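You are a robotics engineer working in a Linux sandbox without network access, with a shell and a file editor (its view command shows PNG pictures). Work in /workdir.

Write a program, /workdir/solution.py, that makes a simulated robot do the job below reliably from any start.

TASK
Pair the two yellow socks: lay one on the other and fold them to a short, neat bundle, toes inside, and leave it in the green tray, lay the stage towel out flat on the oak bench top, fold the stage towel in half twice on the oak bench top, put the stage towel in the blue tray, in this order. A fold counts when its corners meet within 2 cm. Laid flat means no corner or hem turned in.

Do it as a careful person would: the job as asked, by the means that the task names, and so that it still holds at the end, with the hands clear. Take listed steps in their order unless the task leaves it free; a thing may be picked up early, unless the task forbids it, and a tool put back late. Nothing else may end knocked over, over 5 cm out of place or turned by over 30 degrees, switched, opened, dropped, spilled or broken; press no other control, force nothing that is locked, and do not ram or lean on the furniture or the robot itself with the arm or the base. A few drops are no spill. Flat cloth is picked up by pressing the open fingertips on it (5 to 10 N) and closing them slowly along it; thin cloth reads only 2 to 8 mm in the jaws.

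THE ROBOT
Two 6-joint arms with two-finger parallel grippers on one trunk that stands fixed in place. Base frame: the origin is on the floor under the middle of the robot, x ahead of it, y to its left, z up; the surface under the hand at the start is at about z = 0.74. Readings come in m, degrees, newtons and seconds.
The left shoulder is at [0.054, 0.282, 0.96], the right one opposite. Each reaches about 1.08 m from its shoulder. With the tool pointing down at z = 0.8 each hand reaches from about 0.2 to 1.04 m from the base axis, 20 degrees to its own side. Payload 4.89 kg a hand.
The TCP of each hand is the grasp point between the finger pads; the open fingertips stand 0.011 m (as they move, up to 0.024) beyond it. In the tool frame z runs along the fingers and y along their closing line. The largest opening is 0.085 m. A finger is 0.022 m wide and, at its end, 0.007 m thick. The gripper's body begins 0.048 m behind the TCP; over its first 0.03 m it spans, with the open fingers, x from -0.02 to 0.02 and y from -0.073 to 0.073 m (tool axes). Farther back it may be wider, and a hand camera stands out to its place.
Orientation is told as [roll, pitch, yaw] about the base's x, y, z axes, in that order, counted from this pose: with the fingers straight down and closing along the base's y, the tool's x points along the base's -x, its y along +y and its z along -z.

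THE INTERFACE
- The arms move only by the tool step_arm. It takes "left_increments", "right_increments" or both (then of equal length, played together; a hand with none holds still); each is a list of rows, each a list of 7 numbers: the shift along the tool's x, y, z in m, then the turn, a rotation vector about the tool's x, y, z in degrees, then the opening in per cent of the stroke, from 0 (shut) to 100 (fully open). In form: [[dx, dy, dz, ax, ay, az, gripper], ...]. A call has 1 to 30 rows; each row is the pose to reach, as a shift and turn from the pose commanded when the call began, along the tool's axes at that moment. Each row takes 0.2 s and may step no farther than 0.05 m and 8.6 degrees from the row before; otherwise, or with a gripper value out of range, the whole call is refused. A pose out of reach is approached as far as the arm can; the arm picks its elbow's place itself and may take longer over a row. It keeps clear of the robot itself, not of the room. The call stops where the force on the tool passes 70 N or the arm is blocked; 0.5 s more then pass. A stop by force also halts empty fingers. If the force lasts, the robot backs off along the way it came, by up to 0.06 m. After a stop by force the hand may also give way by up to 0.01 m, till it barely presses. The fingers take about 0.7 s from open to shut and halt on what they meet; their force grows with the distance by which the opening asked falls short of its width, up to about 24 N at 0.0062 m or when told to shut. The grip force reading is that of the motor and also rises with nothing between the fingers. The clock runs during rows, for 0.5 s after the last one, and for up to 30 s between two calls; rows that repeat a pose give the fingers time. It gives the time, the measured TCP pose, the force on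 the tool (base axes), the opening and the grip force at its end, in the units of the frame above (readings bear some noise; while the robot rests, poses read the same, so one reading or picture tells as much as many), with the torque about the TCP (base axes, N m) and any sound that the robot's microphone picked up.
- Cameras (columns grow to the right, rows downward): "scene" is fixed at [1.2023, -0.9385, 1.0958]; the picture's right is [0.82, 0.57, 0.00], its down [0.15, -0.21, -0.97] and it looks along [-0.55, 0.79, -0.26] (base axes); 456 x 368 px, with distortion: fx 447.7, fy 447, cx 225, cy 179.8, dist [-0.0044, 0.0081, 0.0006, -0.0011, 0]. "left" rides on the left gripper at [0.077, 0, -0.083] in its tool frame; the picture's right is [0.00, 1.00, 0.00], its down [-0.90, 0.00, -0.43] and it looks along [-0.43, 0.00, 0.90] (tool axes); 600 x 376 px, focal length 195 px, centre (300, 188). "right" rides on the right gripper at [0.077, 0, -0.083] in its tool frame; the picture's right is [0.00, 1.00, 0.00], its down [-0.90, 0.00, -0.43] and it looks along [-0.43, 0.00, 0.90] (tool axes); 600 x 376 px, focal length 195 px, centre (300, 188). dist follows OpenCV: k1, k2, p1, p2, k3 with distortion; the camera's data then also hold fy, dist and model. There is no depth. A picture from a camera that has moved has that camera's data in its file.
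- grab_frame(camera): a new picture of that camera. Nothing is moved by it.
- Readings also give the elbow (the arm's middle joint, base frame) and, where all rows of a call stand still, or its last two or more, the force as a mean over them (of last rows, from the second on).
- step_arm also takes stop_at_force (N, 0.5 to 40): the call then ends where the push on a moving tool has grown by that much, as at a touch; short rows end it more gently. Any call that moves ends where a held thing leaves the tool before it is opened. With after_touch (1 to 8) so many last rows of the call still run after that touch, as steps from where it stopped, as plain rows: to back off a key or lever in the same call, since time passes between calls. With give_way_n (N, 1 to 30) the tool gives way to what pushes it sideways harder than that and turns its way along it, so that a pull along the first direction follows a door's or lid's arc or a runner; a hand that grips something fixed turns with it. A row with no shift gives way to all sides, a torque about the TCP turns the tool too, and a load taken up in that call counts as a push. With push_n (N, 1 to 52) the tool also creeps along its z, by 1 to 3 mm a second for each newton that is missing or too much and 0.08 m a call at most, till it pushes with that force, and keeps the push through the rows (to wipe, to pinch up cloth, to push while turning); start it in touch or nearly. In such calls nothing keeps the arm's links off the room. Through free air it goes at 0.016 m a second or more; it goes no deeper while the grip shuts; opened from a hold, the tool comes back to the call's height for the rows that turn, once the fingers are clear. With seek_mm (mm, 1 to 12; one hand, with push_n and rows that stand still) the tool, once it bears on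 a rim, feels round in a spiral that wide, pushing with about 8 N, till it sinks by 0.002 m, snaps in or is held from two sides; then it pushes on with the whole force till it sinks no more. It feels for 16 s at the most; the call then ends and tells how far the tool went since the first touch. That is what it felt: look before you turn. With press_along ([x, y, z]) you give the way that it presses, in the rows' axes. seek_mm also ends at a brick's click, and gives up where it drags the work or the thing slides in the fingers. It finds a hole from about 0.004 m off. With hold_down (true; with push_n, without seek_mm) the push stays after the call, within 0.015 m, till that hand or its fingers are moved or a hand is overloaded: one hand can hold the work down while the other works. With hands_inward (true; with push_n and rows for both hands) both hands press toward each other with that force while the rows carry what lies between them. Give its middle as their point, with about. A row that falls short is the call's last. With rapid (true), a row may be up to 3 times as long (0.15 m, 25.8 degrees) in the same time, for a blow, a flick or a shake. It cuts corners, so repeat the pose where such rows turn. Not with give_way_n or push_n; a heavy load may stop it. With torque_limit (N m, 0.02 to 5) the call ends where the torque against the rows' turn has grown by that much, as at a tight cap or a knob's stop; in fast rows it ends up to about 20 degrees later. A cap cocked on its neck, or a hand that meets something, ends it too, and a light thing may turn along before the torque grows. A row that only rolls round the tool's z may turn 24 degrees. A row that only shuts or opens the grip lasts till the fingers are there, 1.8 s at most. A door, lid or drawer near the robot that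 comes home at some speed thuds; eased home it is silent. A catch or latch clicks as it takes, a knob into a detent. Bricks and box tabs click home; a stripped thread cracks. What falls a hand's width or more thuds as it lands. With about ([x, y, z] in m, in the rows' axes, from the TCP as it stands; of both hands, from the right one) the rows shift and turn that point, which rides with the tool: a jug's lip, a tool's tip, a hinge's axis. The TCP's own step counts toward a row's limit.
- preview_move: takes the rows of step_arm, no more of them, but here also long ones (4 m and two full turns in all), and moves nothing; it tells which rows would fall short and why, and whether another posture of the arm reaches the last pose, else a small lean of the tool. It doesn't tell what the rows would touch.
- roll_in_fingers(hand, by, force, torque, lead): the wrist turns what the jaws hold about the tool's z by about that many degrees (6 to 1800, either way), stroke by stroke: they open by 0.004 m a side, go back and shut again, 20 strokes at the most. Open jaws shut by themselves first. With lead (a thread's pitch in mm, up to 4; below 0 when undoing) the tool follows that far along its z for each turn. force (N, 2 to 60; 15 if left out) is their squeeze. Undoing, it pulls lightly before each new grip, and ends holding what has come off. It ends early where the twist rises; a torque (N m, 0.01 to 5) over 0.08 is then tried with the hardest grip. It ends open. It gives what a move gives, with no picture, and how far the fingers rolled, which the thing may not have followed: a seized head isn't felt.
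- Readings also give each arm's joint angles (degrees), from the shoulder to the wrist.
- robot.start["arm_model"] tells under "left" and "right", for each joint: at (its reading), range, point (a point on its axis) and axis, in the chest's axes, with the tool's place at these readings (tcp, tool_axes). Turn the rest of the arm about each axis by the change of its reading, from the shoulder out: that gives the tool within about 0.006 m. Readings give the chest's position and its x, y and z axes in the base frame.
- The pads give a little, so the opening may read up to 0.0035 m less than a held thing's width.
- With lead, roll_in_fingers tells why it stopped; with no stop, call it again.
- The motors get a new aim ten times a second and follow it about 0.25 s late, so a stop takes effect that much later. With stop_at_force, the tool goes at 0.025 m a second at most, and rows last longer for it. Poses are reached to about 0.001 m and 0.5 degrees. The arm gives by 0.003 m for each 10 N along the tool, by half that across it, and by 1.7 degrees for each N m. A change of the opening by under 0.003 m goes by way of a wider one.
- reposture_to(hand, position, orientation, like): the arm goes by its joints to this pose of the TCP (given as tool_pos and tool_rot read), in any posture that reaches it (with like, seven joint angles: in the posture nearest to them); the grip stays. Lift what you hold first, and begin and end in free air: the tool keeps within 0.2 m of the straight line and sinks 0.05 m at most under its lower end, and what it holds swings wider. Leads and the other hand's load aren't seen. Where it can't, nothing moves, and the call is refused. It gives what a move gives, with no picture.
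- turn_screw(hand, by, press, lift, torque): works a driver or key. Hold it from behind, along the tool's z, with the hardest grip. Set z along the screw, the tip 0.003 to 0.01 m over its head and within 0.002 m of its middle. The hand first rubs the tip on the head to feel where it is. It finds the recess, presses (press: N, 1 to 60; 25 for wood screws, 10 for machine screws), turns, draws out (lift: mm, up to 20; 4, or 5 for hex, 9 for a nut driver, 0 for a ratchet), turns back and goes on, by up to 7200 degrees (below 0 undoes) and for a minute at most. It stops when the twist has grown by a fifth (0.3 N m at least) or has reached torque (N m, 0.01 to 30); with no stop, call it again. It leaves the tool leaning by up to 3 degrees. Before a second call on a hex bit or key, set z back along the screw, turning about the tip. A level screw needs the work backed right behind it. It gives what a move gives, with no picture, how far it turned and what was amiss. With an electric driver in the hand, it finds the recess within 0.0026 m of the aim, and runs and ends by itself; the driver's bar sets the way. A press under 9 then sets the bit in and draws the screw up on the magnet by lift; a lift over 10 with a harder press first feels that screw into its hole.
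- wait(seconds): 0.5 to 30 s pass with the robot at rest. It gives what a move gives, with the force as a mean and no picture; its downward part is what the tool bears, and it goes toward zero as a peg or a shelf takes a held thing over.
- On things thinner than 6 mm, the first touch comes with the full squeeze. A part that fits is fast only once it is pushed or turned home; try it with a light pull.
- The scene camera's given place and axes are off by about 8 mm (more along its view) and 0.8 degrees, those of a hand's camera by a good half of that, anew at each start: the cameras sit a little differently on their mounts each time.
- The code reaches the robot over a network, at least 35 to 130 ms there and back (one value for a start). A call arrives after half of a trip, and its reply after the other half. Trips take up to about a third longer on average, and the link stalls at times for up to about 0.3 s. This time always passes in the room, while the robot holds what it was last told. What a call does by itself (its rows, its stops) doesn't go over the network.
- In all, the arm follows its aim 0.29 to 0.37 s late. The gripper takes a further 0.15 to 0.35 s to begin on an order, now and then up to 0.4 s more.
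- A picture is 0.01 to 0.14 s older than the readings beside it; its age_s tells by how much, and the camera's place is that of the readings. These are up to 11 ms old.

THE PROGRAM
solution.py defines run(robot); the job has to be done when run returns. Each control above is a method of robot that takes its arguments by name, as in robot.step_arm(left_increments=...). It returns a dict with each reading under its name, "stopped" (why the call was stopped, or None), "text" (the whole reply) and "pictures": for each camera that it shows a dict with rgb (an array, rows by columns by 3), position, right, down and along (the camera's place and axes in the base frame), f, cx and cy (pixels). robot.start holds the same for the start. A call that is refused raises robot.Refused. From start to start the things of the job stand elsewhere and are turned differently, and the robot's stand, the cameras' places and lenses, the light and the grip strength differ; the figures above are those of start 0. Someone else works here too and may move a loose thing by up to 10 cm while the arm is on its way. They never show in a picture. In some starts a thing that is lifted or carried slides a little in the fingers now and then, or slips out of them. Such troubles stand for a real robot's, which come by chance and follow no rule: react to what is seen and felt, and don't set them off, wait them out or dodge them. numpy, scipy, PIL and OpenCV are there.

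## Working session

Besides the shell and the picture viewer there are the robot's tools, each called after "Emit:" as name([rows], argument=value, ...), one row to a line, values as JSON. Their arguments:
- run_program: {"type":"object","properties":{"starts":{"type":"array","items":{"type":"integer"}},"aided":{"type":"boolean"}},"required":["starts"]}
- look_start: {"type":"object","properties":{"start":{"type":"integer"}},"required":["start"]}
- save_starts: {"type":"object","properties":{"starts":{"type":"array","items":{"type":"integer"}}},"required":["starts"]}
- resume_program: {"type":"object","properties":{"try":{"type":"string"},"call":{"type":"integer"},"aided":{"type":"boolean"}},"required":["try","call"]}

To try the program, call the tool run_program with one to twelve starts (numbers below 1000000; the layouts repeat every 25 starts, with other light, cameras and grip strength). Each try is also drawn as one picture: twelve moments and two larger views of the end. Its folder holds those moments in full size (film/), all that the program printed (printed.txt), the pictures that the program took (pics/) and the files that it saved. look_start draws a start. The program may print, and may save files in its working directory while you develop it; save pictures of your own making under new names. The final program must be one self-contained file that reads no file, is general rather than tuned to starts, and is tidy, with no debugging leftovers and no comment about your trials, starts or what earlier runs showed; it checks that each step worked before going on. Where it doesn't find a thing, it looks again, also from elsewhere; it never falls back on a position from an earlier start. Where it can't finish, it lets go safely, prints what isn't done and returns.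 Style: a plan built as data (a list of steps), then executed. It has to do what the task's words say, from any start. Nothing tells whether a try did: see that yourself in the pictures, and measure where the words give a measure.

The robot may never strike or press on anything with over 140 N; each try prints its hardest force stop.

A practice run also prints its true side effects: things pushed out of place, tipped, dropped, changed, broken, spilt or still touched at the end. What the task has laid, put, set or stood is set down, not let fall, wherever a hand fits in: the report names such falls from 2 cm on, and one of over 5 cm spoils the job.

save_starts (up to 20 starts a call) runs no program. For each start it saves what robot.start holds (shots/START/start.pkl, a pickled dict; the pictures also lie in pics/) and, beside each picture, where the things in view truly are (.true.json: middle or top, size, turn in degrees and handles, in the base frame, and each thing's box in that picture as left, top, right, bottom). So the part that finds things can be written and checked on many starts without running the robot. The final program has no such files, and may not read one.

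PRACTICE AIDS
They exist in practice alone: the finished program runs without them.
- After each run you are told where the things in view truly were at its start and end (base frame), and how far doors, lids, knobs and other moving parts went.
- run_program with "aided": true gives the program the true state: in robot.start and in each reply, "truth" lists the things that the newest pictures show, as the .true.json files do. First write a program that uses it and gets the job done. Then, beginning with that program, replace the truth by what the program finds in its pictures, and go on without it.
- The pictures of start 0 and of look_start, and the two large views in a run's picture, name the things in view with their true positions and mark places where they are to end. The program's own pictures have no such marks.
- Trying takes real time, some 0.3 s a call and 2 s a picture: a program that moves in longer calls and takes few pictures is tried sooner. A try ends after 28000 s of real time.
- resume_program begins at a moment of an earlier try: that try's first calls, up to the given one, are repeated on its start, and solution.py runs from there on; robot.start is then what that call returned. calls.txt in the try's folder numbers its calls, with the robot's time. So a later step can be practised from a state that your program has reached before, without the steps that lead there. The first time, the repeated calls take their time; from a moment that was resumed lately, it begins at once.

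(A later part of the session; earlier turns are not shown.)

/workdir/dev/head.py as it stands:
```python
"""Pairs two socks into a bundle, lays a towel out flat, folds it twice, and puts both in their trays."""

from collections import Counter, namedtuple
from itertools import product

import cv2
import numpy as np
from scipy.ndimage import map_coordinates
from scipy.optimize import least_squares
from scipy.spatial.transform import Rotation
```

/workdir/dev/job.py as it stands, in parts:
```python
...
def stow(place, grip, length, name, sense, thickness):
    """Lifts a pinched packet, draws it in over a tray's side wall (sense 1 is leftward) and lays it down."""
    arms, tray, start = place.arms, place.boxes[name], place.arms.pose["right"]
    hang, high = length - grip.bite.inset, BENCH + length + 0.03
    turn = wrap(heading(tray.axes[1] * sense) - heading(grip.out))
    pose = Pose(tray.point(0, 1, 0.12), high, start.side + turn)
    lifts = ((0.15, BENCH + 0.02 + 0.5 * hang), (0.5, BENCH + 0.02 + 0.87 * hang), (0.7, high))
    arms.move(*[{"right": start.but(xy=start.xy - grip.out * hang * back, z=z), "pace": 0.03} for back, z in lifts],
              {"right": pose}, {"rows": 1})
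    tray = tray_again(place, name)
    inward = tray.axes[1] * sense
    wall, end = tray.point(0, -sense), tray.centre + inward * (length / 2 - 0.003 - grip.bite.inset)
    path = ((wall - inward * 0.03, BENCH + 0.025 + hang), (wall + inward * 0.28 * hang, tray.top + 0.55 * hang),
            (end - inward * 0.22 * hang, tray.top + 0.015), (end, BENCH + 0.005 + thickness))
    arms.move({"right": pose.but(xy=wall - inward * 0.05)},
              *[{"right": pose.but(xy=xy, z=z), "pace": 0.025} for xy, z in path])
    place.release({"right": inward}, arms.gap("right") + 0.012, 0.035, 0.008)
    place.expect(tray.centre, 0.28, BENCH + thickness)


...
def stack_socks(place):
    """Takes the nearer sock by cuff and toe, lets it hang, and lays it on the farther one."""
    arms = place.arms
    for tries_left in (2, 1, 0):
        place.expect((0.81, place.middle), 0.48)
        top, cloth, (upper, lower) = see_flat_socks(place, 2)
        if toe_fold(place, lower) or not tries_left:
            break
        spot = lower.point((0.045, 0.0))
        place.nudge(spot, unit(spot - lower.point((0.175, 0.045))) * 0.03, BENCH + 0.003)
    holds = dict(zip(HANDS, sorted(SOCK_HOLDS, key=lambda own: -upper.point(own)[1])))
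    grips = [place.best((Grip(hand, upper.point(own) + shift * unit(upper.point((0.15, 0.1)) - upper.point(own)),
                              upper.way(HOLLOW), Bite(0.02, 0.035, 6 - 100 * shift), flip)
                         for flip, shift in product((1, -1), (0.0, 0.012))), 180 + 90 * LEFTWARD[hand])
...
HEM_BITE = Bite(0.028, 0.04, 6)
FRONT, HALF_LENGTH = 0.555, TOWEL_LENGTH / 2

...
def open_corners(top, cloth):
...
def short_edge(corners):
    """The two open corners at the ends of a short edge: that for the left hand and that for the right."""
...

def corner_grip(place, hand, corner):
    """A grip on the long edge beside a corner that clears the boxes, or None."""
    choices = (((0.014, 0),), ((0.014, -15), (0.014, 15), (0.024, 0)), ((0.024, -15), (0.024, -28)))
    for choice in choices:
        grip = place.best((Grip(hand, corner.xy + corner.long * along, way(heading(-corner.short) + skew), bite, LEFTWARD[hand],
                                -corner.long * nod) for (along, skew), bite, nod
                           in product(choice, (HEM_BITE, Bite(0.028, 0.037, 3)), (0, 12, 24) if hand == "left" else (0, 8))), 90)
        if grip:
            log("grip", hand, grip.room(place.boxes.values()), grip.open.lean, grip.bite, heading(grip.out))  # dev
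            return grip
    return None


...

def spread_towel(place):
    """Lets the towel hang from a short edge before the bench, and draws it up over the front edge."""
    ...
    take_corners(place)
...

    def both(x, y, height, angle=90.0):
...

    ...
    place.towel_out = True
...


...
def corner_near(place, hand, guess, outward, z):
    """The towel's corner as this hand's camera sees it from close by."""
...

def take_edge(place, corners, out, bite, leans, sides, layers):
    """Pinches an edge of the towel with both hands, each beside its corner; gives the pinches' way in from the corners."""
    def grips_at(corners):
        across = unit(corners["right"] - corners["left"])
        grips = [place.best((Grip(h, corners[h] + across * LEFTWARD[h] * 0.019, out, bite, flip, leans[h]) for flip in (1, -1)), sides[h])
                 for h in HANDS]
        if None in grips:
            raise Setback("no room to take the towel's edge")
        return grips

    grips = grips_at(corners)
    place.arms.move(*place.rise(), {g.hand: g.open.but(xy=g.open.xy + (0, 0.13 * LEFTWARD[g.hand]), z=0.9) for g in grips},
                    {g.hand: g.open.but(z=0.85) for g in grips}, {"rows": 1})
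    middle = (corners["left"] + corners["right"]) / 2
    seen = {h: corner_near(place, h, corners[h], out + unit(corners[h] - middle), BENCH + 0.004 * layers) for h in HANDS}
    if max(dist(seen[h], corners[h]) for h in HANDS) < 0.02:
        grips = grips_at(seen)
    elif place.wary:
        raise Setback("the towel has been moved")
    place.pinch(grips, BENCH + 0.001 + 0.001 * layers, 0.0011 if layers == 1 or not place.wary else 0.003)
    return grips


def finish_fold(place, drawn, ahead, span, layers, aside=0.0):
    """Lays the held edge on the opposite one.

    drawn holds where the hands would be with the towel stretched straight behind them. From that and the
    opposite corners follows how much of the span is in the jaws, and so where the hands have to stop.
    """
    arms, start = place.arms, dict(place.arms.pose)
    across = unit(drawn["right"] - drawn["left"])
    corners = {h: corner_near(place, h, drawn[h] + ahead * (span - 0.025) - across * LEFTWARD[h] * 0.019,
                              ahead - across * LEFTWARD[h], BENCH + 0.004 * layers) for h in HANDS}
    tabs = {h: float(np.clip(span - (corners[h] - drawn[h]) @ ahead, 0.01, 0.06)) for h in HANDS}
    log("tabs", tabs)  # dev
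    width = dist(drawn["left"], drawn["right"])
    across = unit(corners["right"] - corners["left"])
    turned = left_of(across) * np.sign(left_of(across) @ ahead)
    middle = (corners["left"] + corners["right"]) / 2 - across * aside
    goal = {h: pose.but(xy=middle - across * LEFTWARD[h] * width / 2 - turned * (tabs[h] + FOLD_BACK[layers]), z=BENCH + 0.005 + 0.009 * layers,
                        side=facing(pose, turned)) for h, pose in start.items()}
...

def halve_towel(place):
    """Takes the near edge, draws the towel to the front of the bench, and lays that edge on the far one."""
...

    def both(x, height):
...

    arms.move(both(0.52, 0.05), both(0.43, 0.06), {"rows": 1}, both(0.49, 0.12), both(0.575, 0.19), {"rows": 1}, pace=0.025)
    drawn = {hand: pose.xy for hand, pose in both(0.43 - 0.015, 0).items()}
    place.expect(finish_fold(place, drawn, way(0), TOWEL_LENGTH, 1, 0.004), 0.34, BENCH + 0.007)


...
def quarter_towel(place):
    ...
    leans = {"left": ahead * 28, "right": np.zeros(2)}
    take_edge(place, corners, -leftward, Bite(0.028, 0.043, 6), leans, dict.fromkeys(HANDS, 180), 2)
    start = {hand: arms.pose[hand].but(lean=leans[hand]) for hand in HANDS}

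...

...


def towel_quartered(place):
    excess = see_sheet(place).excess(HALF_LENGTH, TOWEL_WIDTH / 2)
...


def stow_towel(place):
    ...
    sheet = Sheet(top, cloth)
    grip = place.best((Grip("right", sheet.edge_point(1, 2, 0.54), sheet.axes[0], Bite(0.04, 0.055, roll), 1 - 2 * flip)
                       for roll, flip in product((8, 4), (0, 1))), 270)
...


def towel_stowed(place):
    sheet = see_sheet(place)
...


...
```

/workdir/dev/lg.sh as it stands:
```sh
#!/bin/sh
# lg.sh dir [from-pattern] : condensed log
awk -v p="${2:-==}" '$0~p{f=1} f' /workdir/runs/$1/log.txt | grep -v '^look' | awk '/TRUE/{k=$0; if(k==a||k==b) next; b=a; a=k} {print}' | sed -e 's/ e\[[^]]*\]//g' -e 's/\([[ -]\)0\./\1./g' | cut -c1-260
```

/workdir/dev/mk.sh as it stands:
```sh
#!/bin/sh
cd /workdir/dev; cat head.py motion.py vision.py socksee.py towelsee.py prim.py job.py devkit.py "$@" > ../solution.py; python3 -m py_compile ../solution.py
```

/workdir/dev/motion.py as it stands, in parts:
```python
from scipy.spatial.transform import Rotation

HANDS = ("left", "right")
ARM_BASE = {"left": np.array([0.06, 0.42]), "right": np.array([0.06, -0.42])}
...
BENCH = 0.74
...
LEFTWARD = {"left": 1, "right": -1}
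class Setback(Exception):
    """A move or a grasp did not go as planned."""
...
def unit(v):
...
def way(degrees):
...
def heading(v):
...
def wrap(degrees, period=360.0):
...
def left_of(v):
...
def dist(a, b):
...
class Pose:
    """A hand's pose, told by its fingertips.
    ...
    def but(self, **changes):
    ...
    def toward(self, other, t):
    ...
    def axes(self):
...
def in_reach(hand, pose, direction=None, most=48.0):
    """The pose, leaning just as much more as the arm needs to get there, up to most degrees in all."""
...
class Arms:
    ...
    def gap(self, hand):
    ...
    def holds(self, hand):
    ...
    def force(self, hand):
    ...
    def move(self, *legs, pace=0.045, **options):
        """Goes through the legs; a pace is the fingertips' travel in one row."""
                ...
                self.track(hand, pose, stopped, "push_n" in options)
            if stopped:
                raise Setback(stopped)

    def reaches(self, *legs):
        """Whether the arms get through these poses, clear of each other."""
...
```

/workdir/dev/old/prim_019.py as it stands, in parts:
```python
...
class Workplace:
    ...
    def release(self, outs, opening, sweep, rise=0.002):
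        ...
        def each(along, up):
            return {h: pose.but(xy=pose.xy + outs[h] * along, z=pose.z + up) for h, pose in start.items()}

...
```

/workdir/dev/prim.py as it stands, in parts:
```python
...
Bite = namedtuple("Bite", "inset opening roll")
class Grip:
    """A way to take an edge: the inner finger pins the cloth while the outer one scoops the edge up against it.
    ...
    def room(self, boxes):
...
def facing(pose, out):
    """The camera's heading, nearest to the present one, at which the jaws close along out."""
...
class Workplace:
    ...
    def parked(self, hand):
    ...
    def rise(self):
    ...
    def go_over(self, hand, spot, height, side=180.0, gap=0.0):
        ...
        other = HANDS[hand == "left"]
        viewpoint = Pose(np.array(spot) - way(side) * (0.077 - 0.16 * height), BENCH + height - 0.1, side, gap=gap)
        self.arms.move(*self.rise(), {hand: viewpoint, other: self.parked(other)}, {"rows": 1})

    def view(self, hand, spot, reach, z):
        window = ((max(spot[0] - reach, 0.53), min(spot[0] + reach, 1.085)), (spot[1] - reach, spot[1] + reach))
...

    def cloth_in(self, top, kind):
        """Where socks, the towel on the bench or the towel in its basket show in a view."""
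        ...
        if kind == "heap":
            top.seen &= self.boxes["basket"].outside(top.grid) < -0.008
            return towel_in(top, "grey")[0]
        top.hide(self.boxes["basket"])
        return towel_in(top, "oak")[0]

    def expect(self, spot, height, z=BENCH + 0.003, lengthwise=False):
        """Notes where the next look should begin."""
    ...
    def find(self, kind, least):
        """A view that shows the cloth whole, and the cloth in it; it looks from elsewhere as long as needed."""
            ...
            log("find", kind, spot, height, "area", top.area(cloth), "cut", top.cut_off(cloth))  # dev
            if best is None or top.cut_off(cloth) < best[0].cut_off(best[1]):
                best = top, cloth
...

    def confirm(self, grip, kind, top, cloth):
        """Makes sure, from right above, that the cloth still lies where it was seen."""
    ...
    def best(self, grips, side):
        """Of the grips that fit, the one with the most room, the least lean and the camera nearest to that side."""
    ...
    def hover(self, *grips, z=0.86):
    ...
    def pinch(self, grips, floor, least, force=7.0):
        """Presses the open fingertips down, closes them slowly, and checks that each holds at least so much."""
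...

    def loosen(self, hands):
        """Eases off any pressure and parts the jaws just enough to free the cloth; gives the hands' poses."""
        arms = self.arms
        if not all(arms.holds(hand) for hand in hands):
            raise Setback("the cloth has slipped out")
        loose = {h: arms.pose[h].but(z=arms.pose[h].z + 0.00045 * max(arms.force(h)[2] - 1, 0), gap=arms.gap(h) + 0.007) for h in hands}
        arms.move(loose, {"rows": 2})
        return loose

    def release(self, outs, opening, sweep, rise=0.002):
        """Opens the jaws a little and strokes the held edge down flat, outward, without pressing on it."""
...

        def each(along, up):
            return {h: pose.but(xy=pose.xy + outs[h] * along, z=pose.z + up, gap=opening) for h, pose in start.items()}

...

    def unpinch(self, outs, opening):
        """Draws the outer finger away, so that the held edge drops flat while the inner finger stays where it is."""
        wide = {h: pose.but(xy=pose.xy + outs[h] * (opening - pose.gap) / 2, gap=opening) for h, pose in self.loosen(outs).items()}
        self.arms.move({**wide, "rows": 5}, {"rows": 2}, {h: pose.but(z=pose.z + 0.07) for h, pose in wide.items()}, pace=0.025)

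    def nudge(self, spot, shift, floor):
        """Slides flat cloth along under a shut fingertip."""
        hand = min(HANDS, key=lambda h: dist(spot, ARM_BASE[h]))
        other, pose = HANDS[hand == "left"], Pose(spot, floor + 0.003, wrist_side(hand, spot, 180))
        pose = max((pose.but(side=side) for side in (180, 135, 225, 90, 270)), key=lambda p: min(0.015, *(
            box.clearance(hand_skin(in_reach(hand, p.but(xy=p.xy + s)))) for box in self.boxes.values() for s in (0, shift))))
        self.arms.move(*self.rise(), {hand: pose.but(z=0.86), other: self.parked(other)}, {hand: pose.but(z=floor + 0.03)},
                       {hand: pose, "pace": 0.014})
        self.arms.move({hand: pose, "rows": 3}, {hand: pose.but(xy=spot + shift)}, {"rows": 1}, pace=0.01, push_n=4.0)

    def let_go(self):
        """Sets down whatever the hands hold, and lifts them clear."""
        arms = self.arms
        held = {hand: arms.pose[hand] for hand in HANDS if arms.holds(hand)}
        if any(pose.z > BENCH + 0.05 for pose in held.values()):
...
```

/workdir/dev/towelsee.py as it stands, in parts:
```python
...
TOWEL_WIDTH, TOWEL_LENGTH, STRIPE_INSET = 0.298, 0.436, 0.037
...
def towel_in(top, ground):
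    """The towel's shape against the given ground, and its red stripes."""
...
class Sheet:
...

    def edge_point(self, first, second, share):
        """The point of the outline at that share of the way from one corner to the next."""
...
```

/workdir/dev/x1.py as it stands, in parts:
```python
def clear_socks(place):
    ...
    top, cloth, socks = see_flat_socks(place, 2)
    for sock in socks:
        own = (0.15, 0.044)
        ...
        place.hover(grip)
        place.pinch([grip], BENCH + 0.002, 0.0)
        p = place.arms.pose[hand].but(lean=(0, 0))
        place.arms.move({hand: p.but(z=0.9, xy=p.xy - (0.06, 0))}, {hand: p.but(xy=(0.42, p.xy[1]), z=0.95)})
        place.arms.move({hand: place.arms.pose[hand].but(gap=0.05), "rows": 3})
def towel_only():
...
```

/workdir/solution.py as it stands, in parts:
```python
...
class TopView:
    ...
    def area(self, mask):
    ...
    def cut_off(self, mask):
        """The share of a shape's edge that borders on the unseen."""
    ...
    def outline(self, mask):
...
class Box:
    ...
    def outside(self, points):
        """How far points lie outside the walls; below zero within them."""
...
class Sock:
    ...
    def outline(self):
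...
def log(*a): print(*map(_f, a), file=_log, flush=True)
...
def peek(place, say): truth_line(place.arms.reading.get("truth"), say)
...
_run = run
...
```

View /workdir/view/a.png

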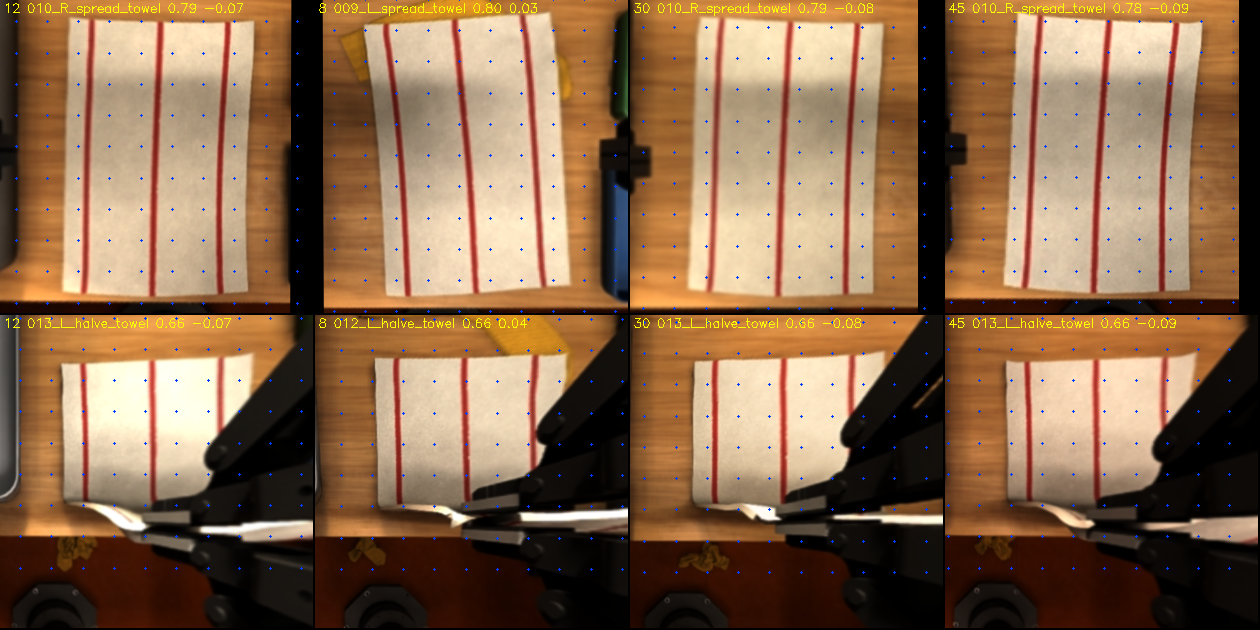

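```bash
cd /workdir/dev; python3 - <<'E'
j=open('job.py').read(); p=open('prim.py').read(); old=open('old/prim_019.py').read()
def sub(s,a,b,new):
    i=s.index(a); k=s.index(b,i); return s[:i]+new+s[k:]
def rep(s,a,b):
    assert a in s,a
    return s.replace(a,b)
j=sub(j,'def corner_grip','def spread_towel','''def corner_grip(place, hand, corner, skews):
    """A grip on the long edge beside a corner that clears the boxes, or None."""
    bites, nods = (HEM_BITE, Bite(0.028, 0.037, 3)), (0, 12, 24) if hand == "left" else (0, 8)
    for skew in skews:
        grip = place.best((Grip(hand, corner.xy + corner.long * 0.014, way(heading(-corner.short) + skew), bite, LEFTWARD[hand],
                                -corner.long * nod) for bite, nod in product(bites, nods)), 90)
        if grip:
            log("grip", hand, grip.room(place.boxes.values()), grip.open.lean, grip.bite, skew)  # dev
            return grip
    return None


def shift_towel(place, heart, corners, floor):
    """Takes the towel by its middle and slides it to where the hands have room at those corners."""
    ends, basket = np.array([corner.xy for corner in corners]), place.boxes["basket"]
    if place.towel_out:
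        shift = (0.8, place.middle) - ends.mean(axis=0)
    else:
        own, free = (ends - basket.centre) @ basket.axes.T, basket.half - (0.088, 0.07)
        shift = (np.maximum(-free - own.min(axis=0), 0) - np.maximum(own.max(axis=0) - free, 0)) @ basket.axes
    inward = unit(sum(corner.long for corner in corners))
    shift = unit(shift + 0.002 * inward) * np.clip(np.linalg.norm(shift), 0.025, 0.08)
    pose = Pose(heart + inward * 0.01, floor, 180 + wrap(heading(inward) - 90, 180), gap=0.075)
    log("shift", heart, shift)  # dev
    place.slide("left", pose, shift)


def take_corners(place):
    """Pinches the towel by both ends of a short edge, first sliding it away from walls that leave no room."""
    arms = place.arms
    kind, floor = ("towel", BENCH + 0.002) if place.towel_out else ("heap", BENCH + 0.007)
    for skews in ((0,), (0, -15, 15), (0, -15, 15), (0, -15, 15, -28)):
        if kind == "heap":
            place.expect(place.boxes["basket"].centre - (0.01, 0.05), 0.42, floor)
        top, cloth = place.find(kind, 0.012)
        corners = short_edge(open_corners(top, cloth))
        grips = [corner_grip(place, hand, corner, skews) for hand, corner in zip(HANDS, corners)]
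        if all(grips) and arms.reaches(*[{grip.hand: grip.open.but(z=z) for grip in grips} for z in (0.86, 0.8, 0.75)]):
            break
        shift_towel(place, top.grid[cloth].mean(axis=0), corners, floor)
    else:
        raise Setback("no room to take the towel")
    arms.move(*place.rise(), {"left": grips[0].open.but(z=0.87), "right": arms.pose["right"].but(side=grips[1].open.side)})
    place.hover(*grips, z=0.87)
    place.confirm(grips[1], kind, top, cloth)
    place.pinch(grips, floor, 0.0011)


''')
j=sub(j,'def take_edge','def halve_towel','''def take_edge(place, corners, out, bite, leans, sides, layers):
    """Pinches an edge of the towel with both hands, each beside its corner."""
    def grips_at(corners):
        across = unit(corners["right"] - corners["left"])
        grips = [place.best((Grip(h, corners[h] + across * LEFTWARD[h] * BESIDE, out, bite, flip, leans[h]) for flip in (1, -1)), sides[h])
                 for h in HANDS]
        if None in grips:
            raise Setback("no room to take the towel's edge")
        return grips

    grips = grips_at(corners)
    place.arms.move(*place.rise(), {g.hand: g.open.but(xy=g.open.xy + (0, 0.13 * LEFTWARD[g.hand]), z=0.9) for g in grips},
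                    {g.hand: g.open.but(z=0.85) for g in grips}, {"rows": 1})
    middle = (corners["left"] + corners["right"]) / 2
    seen = {h: corner_near(place, h, corners[h], out + unit(corners[h] - middle), BENCH + 0.004 * layers) for h in HANDS}
    if max(dist(seen[h], corners[h]) for h in HANDS) < 0.025:
        grips = grips_at(seen)
    elif place.wary:
        raise Setback("the towel has been moved")
    place.pinch(grips, BENCH + 0.001 + 0.001 * layers, 0.0011)
    return grips


def peel(place, grips):
    """Lifts a pinched edge a little, and lays it back if one of its layers has stayed behind."""
    arms = place.arms
    low = {grip.hand: arms.pose[grip.hand] for grip in grips}
    arms.move({grip.hand: low[grip.hand].but(xy=low[grip.hand].xy - grip.out * 0.035, z=BENCH + 0.065) for grip in grips},
              {"rows": 1}, pace=0.02)
    for grip in grips:
        top = place.view(grip.hand, grip.edge, 0.05, BENCH + 0.004)
        vacated = top.seen & (np.linalg.norm(top.grid - grip.edge + grip.out * 0.008, axis=-1) < 0.012)
        log("peel", grip.hand, place.cloth_in(top, "towel")[vacated].sum(), vacated.sum())  # dev
        if place.cloth_in(top, "towel")[vacated].sum() > 0.4 * vacated.sum():
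            arms.move({hand: pose.but(z=pose.z + 0.004) for hand, pose in low.items()}, pace=0.02)
            place.unpinch({grip.hand: grip.out for grip in grips}, 0.06)
            raise Setback("a layer has stayed behind")


def opposite_corners(place, guesses, ahead, layers):
    across = unit(guesses["right"] - guesses["left"])
    return {h: corner_near(place, h, guesses[h], ahead - across * LEFTWARD[h], BENCH + 0.004 * layers) for h in HANDS}


def lay_edge(place, corners, ahead, tabs, layers, aside=0.0):
    """Lays the held edge on the opposite corners; tabs tell how far the cloth reaches beyond each hand."""
    arms, start = place.arms, dict(place.arms.pose)
    width, across = dist(*(start[hand].xy for hand in HANDS)), unit(corners["right"] - corners["left"])
    ahead = left_of(across) * np.sign(left_of(across) @ ahead)
    middle = (corners["left"] + corners["right"]) / 2 - across * aside
    goal = {h: pose.but(xy=middle - across * LEFTWARD[h] * width / 2 - ahead * tabs[h], z=BENCH + 0.005 + 0.009 * layers,
                        side=facing(pose, ahead)) for h, pose in start.items()}
    arms.move(*[{h: start[h].toward(goal[h], np.sin(t)).but(z=goal[h].z + (start[h].z - goal[h].z) * np.cos(t) ** 1.3) for h in HANDS}
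                for t in np.radians([15, 35, 55, 70, 82, 89.9])], pace=0.025)
    peek(place, "held")  # dev
    place.unpinch({hand: ahead for hand in HANDS}, max(tabs.values()) + 0.03)
    peek(place, "released")  # dev
    after = opposite_corners(place, corners, ahead, 2 * layers - 0.5)  # dev
    log("RESULT", layers, {h: [tabs[h], (after[h] - corners[h]) @ ahead, (after[h] - corners[h]) @ -across] for h in HANDS})  # dev
    arms.move({h: p.but(xy=p.xy + (0, 0.12 * LEFTWARD[h]), z=0.9) for h, p in arms.pose.items()})
    return middle


''')
j=rep(j,'''    drawn = {hand: pose.xy for hand, pose in both(0.43 - 0.015, 0).items()}
    place.expect(finish_fold(place, drawn, way(0), TOWEL_LENGTH, 1, 0.004), 0.34, BENCH + 0.007)
''','''    corners = opposite_corners(place, {h: np.array([0.835, lane + LEFTWARD[h] * TOWEL_WIDTH / 2]) for h in HANDS}, way(0), 1)
    tabs = {hand: float(np.clip(0.415 + TOWEL_LENGTH - corner[0], 0.005, 0.06)) for hand, corner in corners.items()}
    place.expect(lay_edge(place, corners, way(0), tabs, 1, 0.004) - (HALF_LENGTH / 2, 0), 0.34, BENCH + 0.007)
''')
j=sub(j,'    take_edge(place, corners, -leftward','def towel_quartered','''    grips = take_edge(place, corners, -leftward, Bite(0.03, 0.045, 12), leans, dict.fromkeys(HANDS, 180), 2)
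    start = {hand: arms.pose[hand].but(lean=leans[hand]) for hand in HANDS}
    peel(place, grips)
    arms.move(*[{h: pose.but(xy=pose.xy + leftward * along, z=BENCH + height) for h, pose in start.items()}
                for along, height in ((0.07, 0.1), (0.115, 0.115))], {"rows": 1}, pace=0.02)
    corners = opposite_corners(place, {"left": sheet.corners[3], "right": sheet.corners[2]}, leftward, 2)
    middle = lay_edge(place, corners, leftward, dict.fromkeys(HANDS, 0.034), 2)
    place.expect(middle - leftward * TOWEL_WIDTH / 4, 0.33, BENCH + 0.012)


''')
j=rep(j,"FRONT, HALF_LENGTH = 0.555, TOWEL_LENGTH / 2","FRONT, HALF_LENGTH, BESIDE = 0.555, TOWEL_LENGTH / 2, 0.022")
j=sub(j,'    grip = place.best((Grip("right", sheet.edge_point','def towel_stowed','''    edge = sheet.far_edge(top.grid[cloth].mean(axis=0))
    grip = place.best((Grip("right", edge, sheet.axes[0], Bite(0.04, 0.055, roll), flip)
                       for roll, flip in product((18, 13), (1, -1))), 270)
    if not grip:
        raise Setback("no way to take the folded towel")
    place.hover(grip)
    place.confirm(grip, "towel", top, cloth)
    place.pinch([grip], BENCH + 0.002, 0.003)
    peel(place, [grip])
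    stow(place, grip, HALF_LENGTH, "blue", -1, 0.019)


''')
j=rep(j,'''    arms, tray, start = place.arms, place.boxes[name], place.arms.pose["right"]
''','''    arms, tray, start = place.arms, place.boxes[name], grip.shut
''')
j=rep(j,"lifts = ((0.15, BENCH + 0.02 + 0.5 * hang), (0.5,","lifts = ((0.27, BENCH + 0.02 + 0.5 * hang), (0.5,")
j=rep(j,'''place.release({"right": inward}, arms.gap("right") + 0.012, 0.035, 0.008)''','''place.unpinch({"right": inward}, grip.bite.inset + 0.017)''')
j=rep(j,"place.expect((0.81, place.middle), 0.48)\n        top","place.expect((0.81, place.middle), 0.54)\n        top")
open('job.py','w').write(j)
p=sub(p,'    def loosen(','    def nudge',old[old.index('    def release('):old.index('    def nudge')].replace('''        arms = self.arms
        if not all(arms.holds(hand) for hand in outs):
            raise Setback("the cloth has slipped out")
        start = {h: arms.pose[h].but(z=arms.pose[h].z + 0.00045 * max(arms.force(h)[2] - 1.5, 0), gap=opening) for h in outs}
''','''        arms, start = self.arms, self.eased(outs)
''').replace("z=pose.z + up)","z=pose.z + up, gap=opening)").replace('    def release(','''    def eased(self, hands):
        """The poses in which these hands, which must still hold the cloth, no longer press on it."""
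        arms = self.arms
        if not all(arms.holds(hand) for hand in hands):
            raise Setback("the cloth has slipped out")
        return {h: arms.pose[h].but(z=arms.pose[h].z + 0.00045 * max(arms.force(h)[2] - 1.5, 0)) for h in hands}

    def release(''')+'''    def unpinch(self, outs, opening):
        """Draws the outer finger away, so that the held edge drops flat while the inner finger stays where it is."""
        loose = {h: pose.but(gap=self.arms.gap(h) + 0.007) for h, pose in self.eased(outs).items()}
        wide = {h: pose.but(xy=pose.xy + outs[h] * (opening - pose.gap) / 2, gap=opening) for h, pose in loose.items()}
        self.arms.move(loose, {"rows": 2})
        self.arms.move({**wide, "rows": 5}, {"rows": 2}, {h: pose.but(z=pose.z + 0.07) for h, pose in wide.items()}, pace=0.025)

    def slide(self, hand, pose, shift):
        """Gathers a handful of rumpled cloth and slides it along."""
        arms, other = self.arms, HANDS[hand == "left"]
        arms.move(*self.rise(), {hand: pose.but(z=0.88), other: self.parked(other)}, {hand: pose.but(z=pose.z + 0.04)})
        arms.move({hand: pose.but(z=pose.z + 0.003)}, pace=0.005, stop_at_force=5.0)
        shut = arms.pose[hand].but(z=arms.pose[hand].z + 0.003, gap=0.0)
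        arms.move({hand: shut, "rows": 6}, {"rows": 2})
        there = shut.but(xy=shut.xy + shift, z=shut.z + 0.008)
        arms.move({hand: shut.but(z=there.z)}, {hand: there}, {"rows": 1}, {hand: there.but(gap=0.06), "rows": 3}, {"rows": 3},
                  {hand: there.but(z=0.88, gap=0.06), "pace": 0.04}, pace=0.015)

''')
p=sub(p,'        viewpoint = Pose(np.array(spot)','    def view(','''        pose = Pose(np.array(spot) - way(side) * (0.077 - 0.16 * height), BENCH + height - 0.1, side, gap=gap)
        for back in np.arange(0, 0.2, 0.01):
            viewpoint = pose.but(xy=pose.xy - unit(pose.xy - ARM_BASE[hand]) * back)
            if np.radians(np.linalg.norm(in_reach(hand, viewpoint).lean)) * (height - 0.1) <= back:
                break
        self.arms.move(*self.rise(), {hand: viewpoint, other: self.parked(other)}, {"rows": 1})
        if any(self.arms.holds(h) for h in HANDS):
            raise Setback("cloth has clung to the fingers")

''')
p=rep(p,'''            top.seen &= self.boxes["basket"].outside(top.grid) < -0.008
            return towel_in(top, "grey")[0]
''','''            within = copy(top)
            within.seen = top.seen & (self.boxes["basket"].outside(top.grid) < -0.008)
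            return towel_in(within, "grey")[0]
''')
p=rep(p,"if best is None or top.cut_off(cloth) < best[0].cut_off(best[1]):","if best is None or top.area(cloth) > best[0].area(best[1]):")
open('prim.py','w').write(p)
h=open('head.py').read().replace("from itertools","from copy import copy\nfrom itertools").replace("from collections import Counter, namedtuple","from collections import namedtuple"); open('head.py','w').write(h)
m=open('motion.py').read()
m=rep(m,'''            if stopped:
                raise Setback(stopped)''','''            if stopped and "stop_at_force" in options:
                return
            if stopped:
                raise Setback(stopped)''').replace("from scipy.spatial.transform import Rotation\n","")
open('motion.py','w').write(m)
t=open('towelsee.py').read()
t=t[:t.index('    def edge_point')]+'''    def far_edge(self, spot):
        """The point of the outline that lies straight ahead of a spot within it."""
        own = (self.outline - spot) @ self.axes.T
        return self.outline[np.where(np.abs(own[:, 1]) < 0.003, own[:, 0], -1).argmax()]
'''
open('towelsee.py','w').write(t)
x=open('x1.py').read().replace("0.48)","0.54)").replace("{hand: p.but(xy=(0.42, p.xy[1]), z=0.95)})","{hand: p.but(xy=(0.38, p.xy[1]), z=0.95)})").replace("    for sock in socks:","    for sock in socks:").replace("place.pinch([grip], BENCH + 0.002, 0.0)","place.pinch([grip], BENCH + 0.002, 0.0, 9.0)")
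open('x1.py','w').write(x)
E
cat > x2.py <<'E'

def main(robot):
    towel_only()
    _run(robot)
E
./mk.sh x1.py x2.py; grep -n "Counter" ../solution.py; cd ..; dev/lg.sh 020_start8 '== clear' | head -20 | cut -c1-150
```

```text
== clear_socks
[13.7 +6] n13   l: [.81, .043, 1.12] s180 l[7.0, -4.0] F[.7, .7, .1] gap .0 r: [.55, -.377, 1.05] s180 l[.0, .0] F[.2, .5, -.5] gap .0
   TRUE  [.73, .052, .742] [[.655, -.122, .745], [.717, -.121, .745], [.745, .253, .742], [.67, .223, .745]] top .749 sides [.062, .375, .081, .345]
   TRUE  [.94, .028, .743] [[.846, -.136, .746], [.907, -.142, .742], [.977, .227, .742], [.899, .205, .746]] top .75 sides [.061, .376, .081, .345]
find socks [.81, .043] .48 area .066 cut .0
socks [[[.706, .237], 291.942, -1, .002], [[.935, .215], 285.676, -1, .002]] 1.946
[16.8 +6] n10   l: [.726, .083, .86] s112 l[6.0, 2.0] F[.1, .2, .1] gap 39.9 r: [.55, -.377, 1.05] s180 l[.0, .0] F[.0, .2, .9] gap .0
[18.2 +2] n4   l: [.726, .083, .745] s112 l[6.0, 2.0] F[1.2, -.7, .7] gap 39.9
[21.1 +15] n11 {'push_n': 7.0}  l: [.739, .088, .745] s112 l[6.0, 2.0] F[-1.5, -1.8, 6.7] gap 5.1
[22.1 +7] n2   l: [.739, .088, .757] s112 l[6.0, 2.0] F[.0, .7, -.6] gap 5.1
[25.6 +16] n10   l: [.42, .089, .95] s112 l[.0, .0] F[.5, -.3, -.1] gap 5.1
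[28.1 +14] n3   l: [.421, .087, .95] s112 l[-.0, .0] F[-.6, .3, .2] gap 49.8
[31.5 +5] n13   l: [.938, .06, .86] s106 l[10.0, -4.0] F[.1, .4, .6] gap 40.1 r: [.55, -.377, 1.05] s180 l[.0, .0] F[.3, -.3, .0] gap .0
[32.9 +2] n4   l: [.938, .06, .745] s106 l[7.0, -3.0] F[-.5, -.1, .7] gap 40.1
[35.8 +12] n11 {'push_n': 7.0}  l: [.951, .064, .745] s106 l[9.0, -4.0] F[-3.6, -1.2, 5.8] gap 5.9
[37.4 +6] n2   l: [.951, .064, .757] s106 l[9.0, -4.0] F[.1, .5, -.5] gap .0
[41.1 +4] n15   l: [.42, .065, .95] s106 l[.0, .0] F[.8, .2, -.7] gap .0
[42.9 +3] n3   l: [.419, .066, .948] s106 l[.0, -.0] F[.5, -.1, .5] gap 49.5
VERDICT clear good
== spread_towel
```

```bash
cd /workdir/dev; ls; wc -l head.py motion.py vision.py socksee.py towelsee.py prim.py job.py devkit.py x1.py x2.py; cat x1.py x2.py; cat mk.sh
```

```text
a.py
b.py
c1.py
cal.py
common.py
crop.py
cv.py
devkit.py
e1.py
e10.py
e11.py
e2.py
e3.py
e4.py
e5.py
e6.py
e7.py
e8.py
e9.py
ex.py
fl.sh
head.py
job.py
lay.py
ld.py
lg.sh
lib0.py
mk.sh
mont.py
motion.py
o.py
old
pk.py
prim.py
queue.txt
socksee.py
sv.py
t1.py
t2.py
t3.py
towelsee.py
tv.py
vision.py
x1.py
x2.py
   11 head.py
  212 motion.py
  173 vision.py
   72 socksee.py
   90 towelsee.py
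  231 prim.py
  540 job.py
   48 devkit.py
   16 x1.py
    4 x2.py
 1397 total

def clear_socks(place):
    place.expect((0.81, place.middle), 0.54)
    top, cloth, socks = see_flat_socks(place, 2)
    for sock in socks:
        own = (0.15, 0.044)
        hand = min(HANDS, key=lambda h: dist(sock.point(own), ARM_BASE[h]))
        grip = place.best((Grip(hand, sock.point(own), sock.way(90), Bite(0.025, 0.04, 6), flip) for flip in (1, -1)), 180)
        place.hover(grip)
        place.pinch([grip], BENCH + 0.002, 0.0, 9.0)
        p = place.arms.pose[hand].but(lean=(0, 0))
        place.arms.move({hand: p.but(z=0.9, xy=p.xy - (0.06, 0))}, {hand: p.but(xy=(0.38, p.xy[1]), z=0.95)})
        place.arms.move({hand: place.arms.pose[hand].but(gap=0.05), "rows": 3})

def towel_only():
    PLAN[1:5] = [Step("clear", clear_socks, lambda place: GOOD)]

def main(robot):
    towel_only()
    _run(robot)
#!/bin/sh
cd /workdir/dev; cat head.py motion.py vision.py socksee.py towelsee.py prim.py job.py devkit.py "$@" > ../solution.py; python3 -m py_compile ../solution.py
```

```bash
cd /workdir/dev; cat prim.py
```

```text
# ---------------------------------------------------------------- handling cloth

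def hand_skin(pose):
    """Points on the outside of a gripper and its camera."""
    half, axes = pose.gap / 2, pose.axes()
    heights = np.arange(0, 0.125, 0.008)
    steps = [0, 0.035, 0.05, 0.065, 0.085, 0.12]
    wide = np.interp(heights, steps, [half + 0.008, half + 0.014, half + 0.028, max(half + 0.03, 0.055), 0.073, 0.073])
    deep = np.interp(heights, steps, [0.011, 0.011, 0.014, 0.02, 0.025, 0.04])
    points = [[a * d, b * w, 0.02 - h] for h, w, d in zip(heights, wide, deep)
              for a in (-1, 1) for b in np.linspace(-1, 1, 9)]
    points += [[x, y, -0.068 + 0.45 * max(x - 0.077, 0)] for x in np.arange(0.03, 0.101, 0.007) for y in (-0.022, 0, 0.022)]
    return pose.tcp() + np.array(points) @ axes.T


Bite = namedtuple("Bite", "inset opening roll")


class Grip:
    """A way to take an edge: the inner finger pins the cloth while the outer one scoops the edge up against it.

    out points from the cloth across its edge, flip tells on which side the camera is, and lean is added to
    the bite's own roll.
    """

    def __init__(self, hand, edge, out, bite, flip, lean=(0.0, 0.0)):
        self.hand, self.edge, self.out, self.bite = hand, edge, out, bite
        start = Pose(edge + out * (bite.opening / 2 - bite.inset), BENCH, wrist_side(hand, edge, heading(out) + 90 * flip),
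                     lean - out * bite.roll, bite.opening)
        along = left_of(out) * np.sign(left_of(out) @ (edge - ARM_BASE[hand]))
        self.open = in_reach(hand, start, along, 40)
        self.shut = self.open.but(xy=edge + out * (0.15 * bite.opening - bite.inset), gap=0.0)

    def room(self, boxes):
        return min(box.clearance(hand_skin(pose)) for box in boxes for pose in (self.open, self.shut))


def facing(pose, out):
    """The camera's heading, nearest to the present one, at which the jaws close along out."""
    return pose.side + wrap(heading(out) + 90 - pose.side, 180)


class Workplace:
    """The robot at the bench: what it knows of the boxes there, and its ways to look at and handle cloth."""

    def __init__(self, robot):
        self.robot, self.arms = robot, Arms(robot)
        self.cameras = {hand: Camera() for hand in HANDS}
        self.boxes, self.middle = {}, 0.0
        self.focus, self.sight, self.pair = None, None, None
        self.wary, self.towel_out = True, False

    # looking

    def picture(self, hand):
        return {**self.robot.grab_frame(camera=hand)["pictures"][hand], "gap": self.arms.gap(hand)}

    def parked(self, hand):
        return Pose((0.55, self.middle + 0.42 * LEFTWARD[hand]), 1.05, 180)

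    def rise(self):
        if min(pose.z for pose in self.arms.pose.values()) < 0.85:
            return [{hand: pose.but(z=max(pose.z, 0.86)) for hand, pose in self.arms.pose.items()}]
        return []

    def stand_back(self):
        self.arms.move(*self.rise(), {hand: self.parked(hand) for hand in HANDS})

    def go_over(self, hand, spot, height, side=180.0, gap=0.0):
        """Brings a hand's camera to that height over the spot, and the other hand out of the way."""
        other = HANDS[hand == "left"]
        pose = Pose(np.array(spot) - way(side) * (0.077 - 0.16 * height), BENCH + height - 0.1, side, gap=gap)
        for back in np.arange(0, 0.2, 0.01):
            viewpoint = pose.but(xy=pose.xy - unit(pose.xy - ARM_BASE[hand]) * back)
            if np.radians(np.linalg.norm(in_reach(hand, viewpoint).lean)) * (height - 0.1) <= back:
                break
        self.arms.move(*self.rise(), {hand: viewpoint, other: self.parked(other)}, {"rows": 1})
        if any(self.arms.holds(h) for h in HANDS):
            raise Setback("cloth has clung to the fingers")

    def view(self, hand, spot, reach, z):
        window = ((max(spot[0] - reach, 0.53), min(spot[0] + reach, 1.085)), (spot[1] - reach, spot[1] + reach))
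        return TopView(self.picture(hand), self.cameras[hand], window, z)

    def cloth_in(self, top, kind):
        """Where socks, the towel on the bench or the towel in its basket show in a view."""
        if kind == "socks":
            return top.coloured("sock")
        if kind == "heap":
            within = copy(top)
            within.seen = top.seen & (self.boxes["basket"].outside(top.grid) < -0.008)
            return towel_in(within, "grey")[0]
        top.hide(self.boxes["basket"])
        return towel_in(top, "oak")[0]

    def expect(self, spot, height, z=BENCH + 0.003, lengthwise=False):
        """Notes where the next look should begin."""
        self.focus, self.sight = (np.array(spot, float), height, z, lengthwise), None

    def find(self, kind, least):
        """A view that shows the cloth whole, and the cloth in it; it looks from elsewhere as long as needed."""
        if self.sight and self.sight[0] is self.arms.reading:
            return self.sight[1:]
        spot, height, z, lengthwise = self.focus
        elsewhere = [(0.8, self.middle + y) for y in (0.0, -0.35, 0.3)] if kind != "heap" else [spot + (0, 0.1)]
        best = None
        for _ in range(4):
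            hand = "left" if spot[1] > 0.0 or kind == "heap" else "right"
            self.go_over(hand, spot, height, 180 - 90 * LEFTWARD[hand] * lengthwise)
            top = self.view(hand, spot, 0.36, z)
            cloth = self.cloth_in(top, kind)
            parts = [part for part in parts_of(cloth) if top.area(part) > least]
            if not parts and (best or not elsewhere):
                break
            if not parts:
                spot, height = np.array(elsewhere.pop(0)), 0.52
                continue
            cloth = np.any(parts[:2 if kind == "socks" else 1], axis=0)
            log("find", kind, spot, height, "area", top.area(cloth), "cut", top.cut_off(cloth))  # dev
            if best is None or top.area(cloth) > best[0].area(best[1]):
                best = top, cloth
            if top.cut_off(cloth) < 0.12 or height > 0.5:
                break
            spot, height = top.grid[cloth].mean(axis=0), height + 0.08
        if best is None:
            raise Setback(f"no {kind} in sight")
        self.focus, self.sight = (best[0].grid[best[1]].mean(axis=0), height, z, lengthwise), (self.arms.reading, *best)
        return best

    def confirm(self, grip, kind, top, cloth):
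        """Makes sure, from right above, that the cloth still lies where it was seen."""
        if not self.wary:
            return
        close = self.view(grip.hand, grip.edge, 0.08, top.z)
        differs = self.cloth_in(close, kind) != (top.at(cloth, close.grid) > 0.5)
        both = close.seen & (top.at(top.seen, close.grid) > 0.99) & (np.linalg.norm(close.grid - grip.edge, axis=-1) < 0.065)
        log("confirm", (differs & both).sum() / max(both.sum(), 1), close.area(both))  # dev
        if (differs & both).sum() > 0.2 * both.sum():
            raise Setback("the cloth has been moved")

    # handling

    def fits(self, grip):
        return overreach(grip.hand, grip.open) < 0.002 and grip.room(self.boxes.values()) > 0.004

    def best(self, grips, side):
        """Of the grips that fit, the one with the most room, the least lean and the camera nearest to that side."""
        def cost(grip):
            return (np.linalg.norm(grip.open.lean + grip.out * grip.bite.roll) + 0.3 * abs(grip.open.side - side)
                    - 2 * grip.bite.roll - 1500 * min(grip.room(self.boxes.values()), 0.014))

        return min(filter(self.fits, grips), key=cost, default=None)

    def hover(self, *grips, z=0.86):
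        goal = {hand: self.parked(hand) for hand in HANDS} | {grip.hand: grip.open.but(z=z) for grip in grips}
        self.arms.move(*self.rise(), goal, {"rows": 1})

    def pinch(self, grips, floor, least, force=7.0):
        """Presses the open fingertips down, closes them slowly, and checks that each holds at least so much."""
        def each(pose, z):
            return {grip.hand: getattr(grip, pose).but(z=z) for grip in grips}

        arms, z = self.arms, floor + 0.003
        arms.move(each("open", floor + 0.03), {**each("open", z), "pace": 0.014})
        if max(arms.force(grip.hand)[2] for grip in grips) > 16:
            raise Setback("the fingers met something above the cloth")
        wiggle = {hand: pose.but(side=pose.side + 1) for hand, pose in each("shut", z).items()}
        arms.move({**each("open", z), "rows": 3}, {**each("shut", z), "rows": 6}, wiggle, each("shut", z), push_n=force)
        arms.move({**each("shut", z + 0.012), "rows": 2})
        if min(arms.gap(grip.hand) for grip in grips) < least:
            raise Setback("the pinch missed")

    def eased(self, hands):
        """The poses in which these hands, which must still hold the cloth, no longer press on it."""
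        arms = self.arms
        if not all(arms.holds(hand) for hand in hands):
            raise Setback("the cloth has slipped out")
        return {h: arms.pose[h].but(z=arms.pose[h].z + 0.00045 * max(arms.force(h)[2] - 1.5, 0)) for h in hands}

    def release(self, outs, opening, sweep, rise=0.002):
        """Opens the jaws a little and strokes the held edge down flat, outward, without pressing on it."""
        arms, start = self.arms, self.eased(outs)

        def each(along, up):
            return {h: pose.but(xy=pose.xy + outs[h] * along, z=pose.z + up, gap=opening) for h, pose in start.items()}

        arms.move({**each(opening / 2 - 0.002, 0), "rows": 3}, {"rows": 1}, {**each(sweep, rise), "rows": 3},
                  {**each(sweep + 0.005, 0.07), "rows": 3})

    def unpinch(self, outs, opening):
        """Draws the outer finger away, so that the held edge drops flat while the inner finger stays where it is."""
        loose = {h: pose.but(gap=self.arms.gap(h) + 0.007) for h, pose in self.eased(outs).items()}
        wide = {h: pose.but(xy=pose.xy + outs[h] * (opening - pose.gap) / 2, gap=opening) for h, pose in loose.items()}
        self.arms.move(loose, {"rows": 2})
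        self.arms.move({**wide, "rows": 5}, {"rows": 2}, {h: pose.but(z=pose.z + 0.07) for h, pose in wide.items()}, pace=0.025)

    def slide(self, hand, pose, shift):
        """Gathers a handful of rumpled cloth and slides it along."""
        arms, other = self.arms, HANDS[hand == "left"]
        arms.move(*self.rise(), {hand: pose.but(z=0.88), other: self.parked(other)}, {hand: pose.but(z=pose.z + 0.04)})
        arms.move({hand: pose.but(z=pose.z + 0.003)}, pace=0.005, stop_at_force=5.0)
        shut = arms.pose[hand].but(z=arms.pose[hand].z + 0.003, gap=0.0)
        arms.move({hand: shut, "rows": 6}, {"rows": 2})
        there = shut.but(xy=shut.xy + shift, z=shut.z + 0.008)
        arms.move({hand: shut.but(z=there.z)}, {hand: there}, {"rows": 1}, {hand: there.but(gap=0.06), "rows": 3}, {"rows": 3},
                  {hand: there.but(z=0.88, gap=0.06), "pace": 0.04}, pace=0.015)

    def nudge(self, spot, shift, floor):
        """Slides flat cloth along under a shut fingertip."""
        hand = min(HANDS, key=lambda h: dist(spot, ARM_BASE[h]))
        other, pose = HANDS[hand == "left"], Pose(spot, floor + 0.003, wrist_side(hand, spot, 180))
        pose = max((pose.but(side=side) for side in (180, 135, 225, 90, 270)), key=lambda p: min(0.015, *(
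            box.clearance(hand_skin(in_reach(hand, p.but(xy=p.xy + s)))) for box in self.boxes.values() for s in (0, shift))))
        self.arms.move(*self.rise(), {hand: pose.but(z=0.86), other: self.parked(other)}, {hand: pose.but(z=floor + 0.03)},
                       {hand: pose, "pace": 0.014})
        self.arms.move({hand: pose, "rows": 3}, {hand: pose.but(xy=spot + shift)}, {"rows": 1}, pace=0.01, push_n=4.0)

    def let_go(self):
        """Sets down whatever the hands hold, and lifts them clear."""
        arms = self.arms
        held = {hand: arms.pose[hand] for hand in HANDS if arms.holds(hand)}
        if any(pose.z > BENCH + 0.05 for pose in held.values()):
            shift = (0.85, self.middle) - np.mean([pose.xy for pose in held.values()], axis=0)
            high = max(pose.z for pose in held.values()) + 0.03
            arms.move({h: p.but(xy=p.xy + shift - (0.25, 0), z=high) for h, p in held.items()}
                      | {h: self.parked(h) for h in HANDS if h not in held},
                      {h: p.but(xy=p.xy + shift, z=BENCH + 0.02) for h, p in held.items()})
        opened = {hand: pose.but(gap=max(pose.gap, 0.03)) for hand, pose in arms.pose.items()}
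        arms.move({**opened, "rows": 4}, {hand: pose.but(z=max(pose.z, 0.86)) for hand, pose in opened.items()})
```

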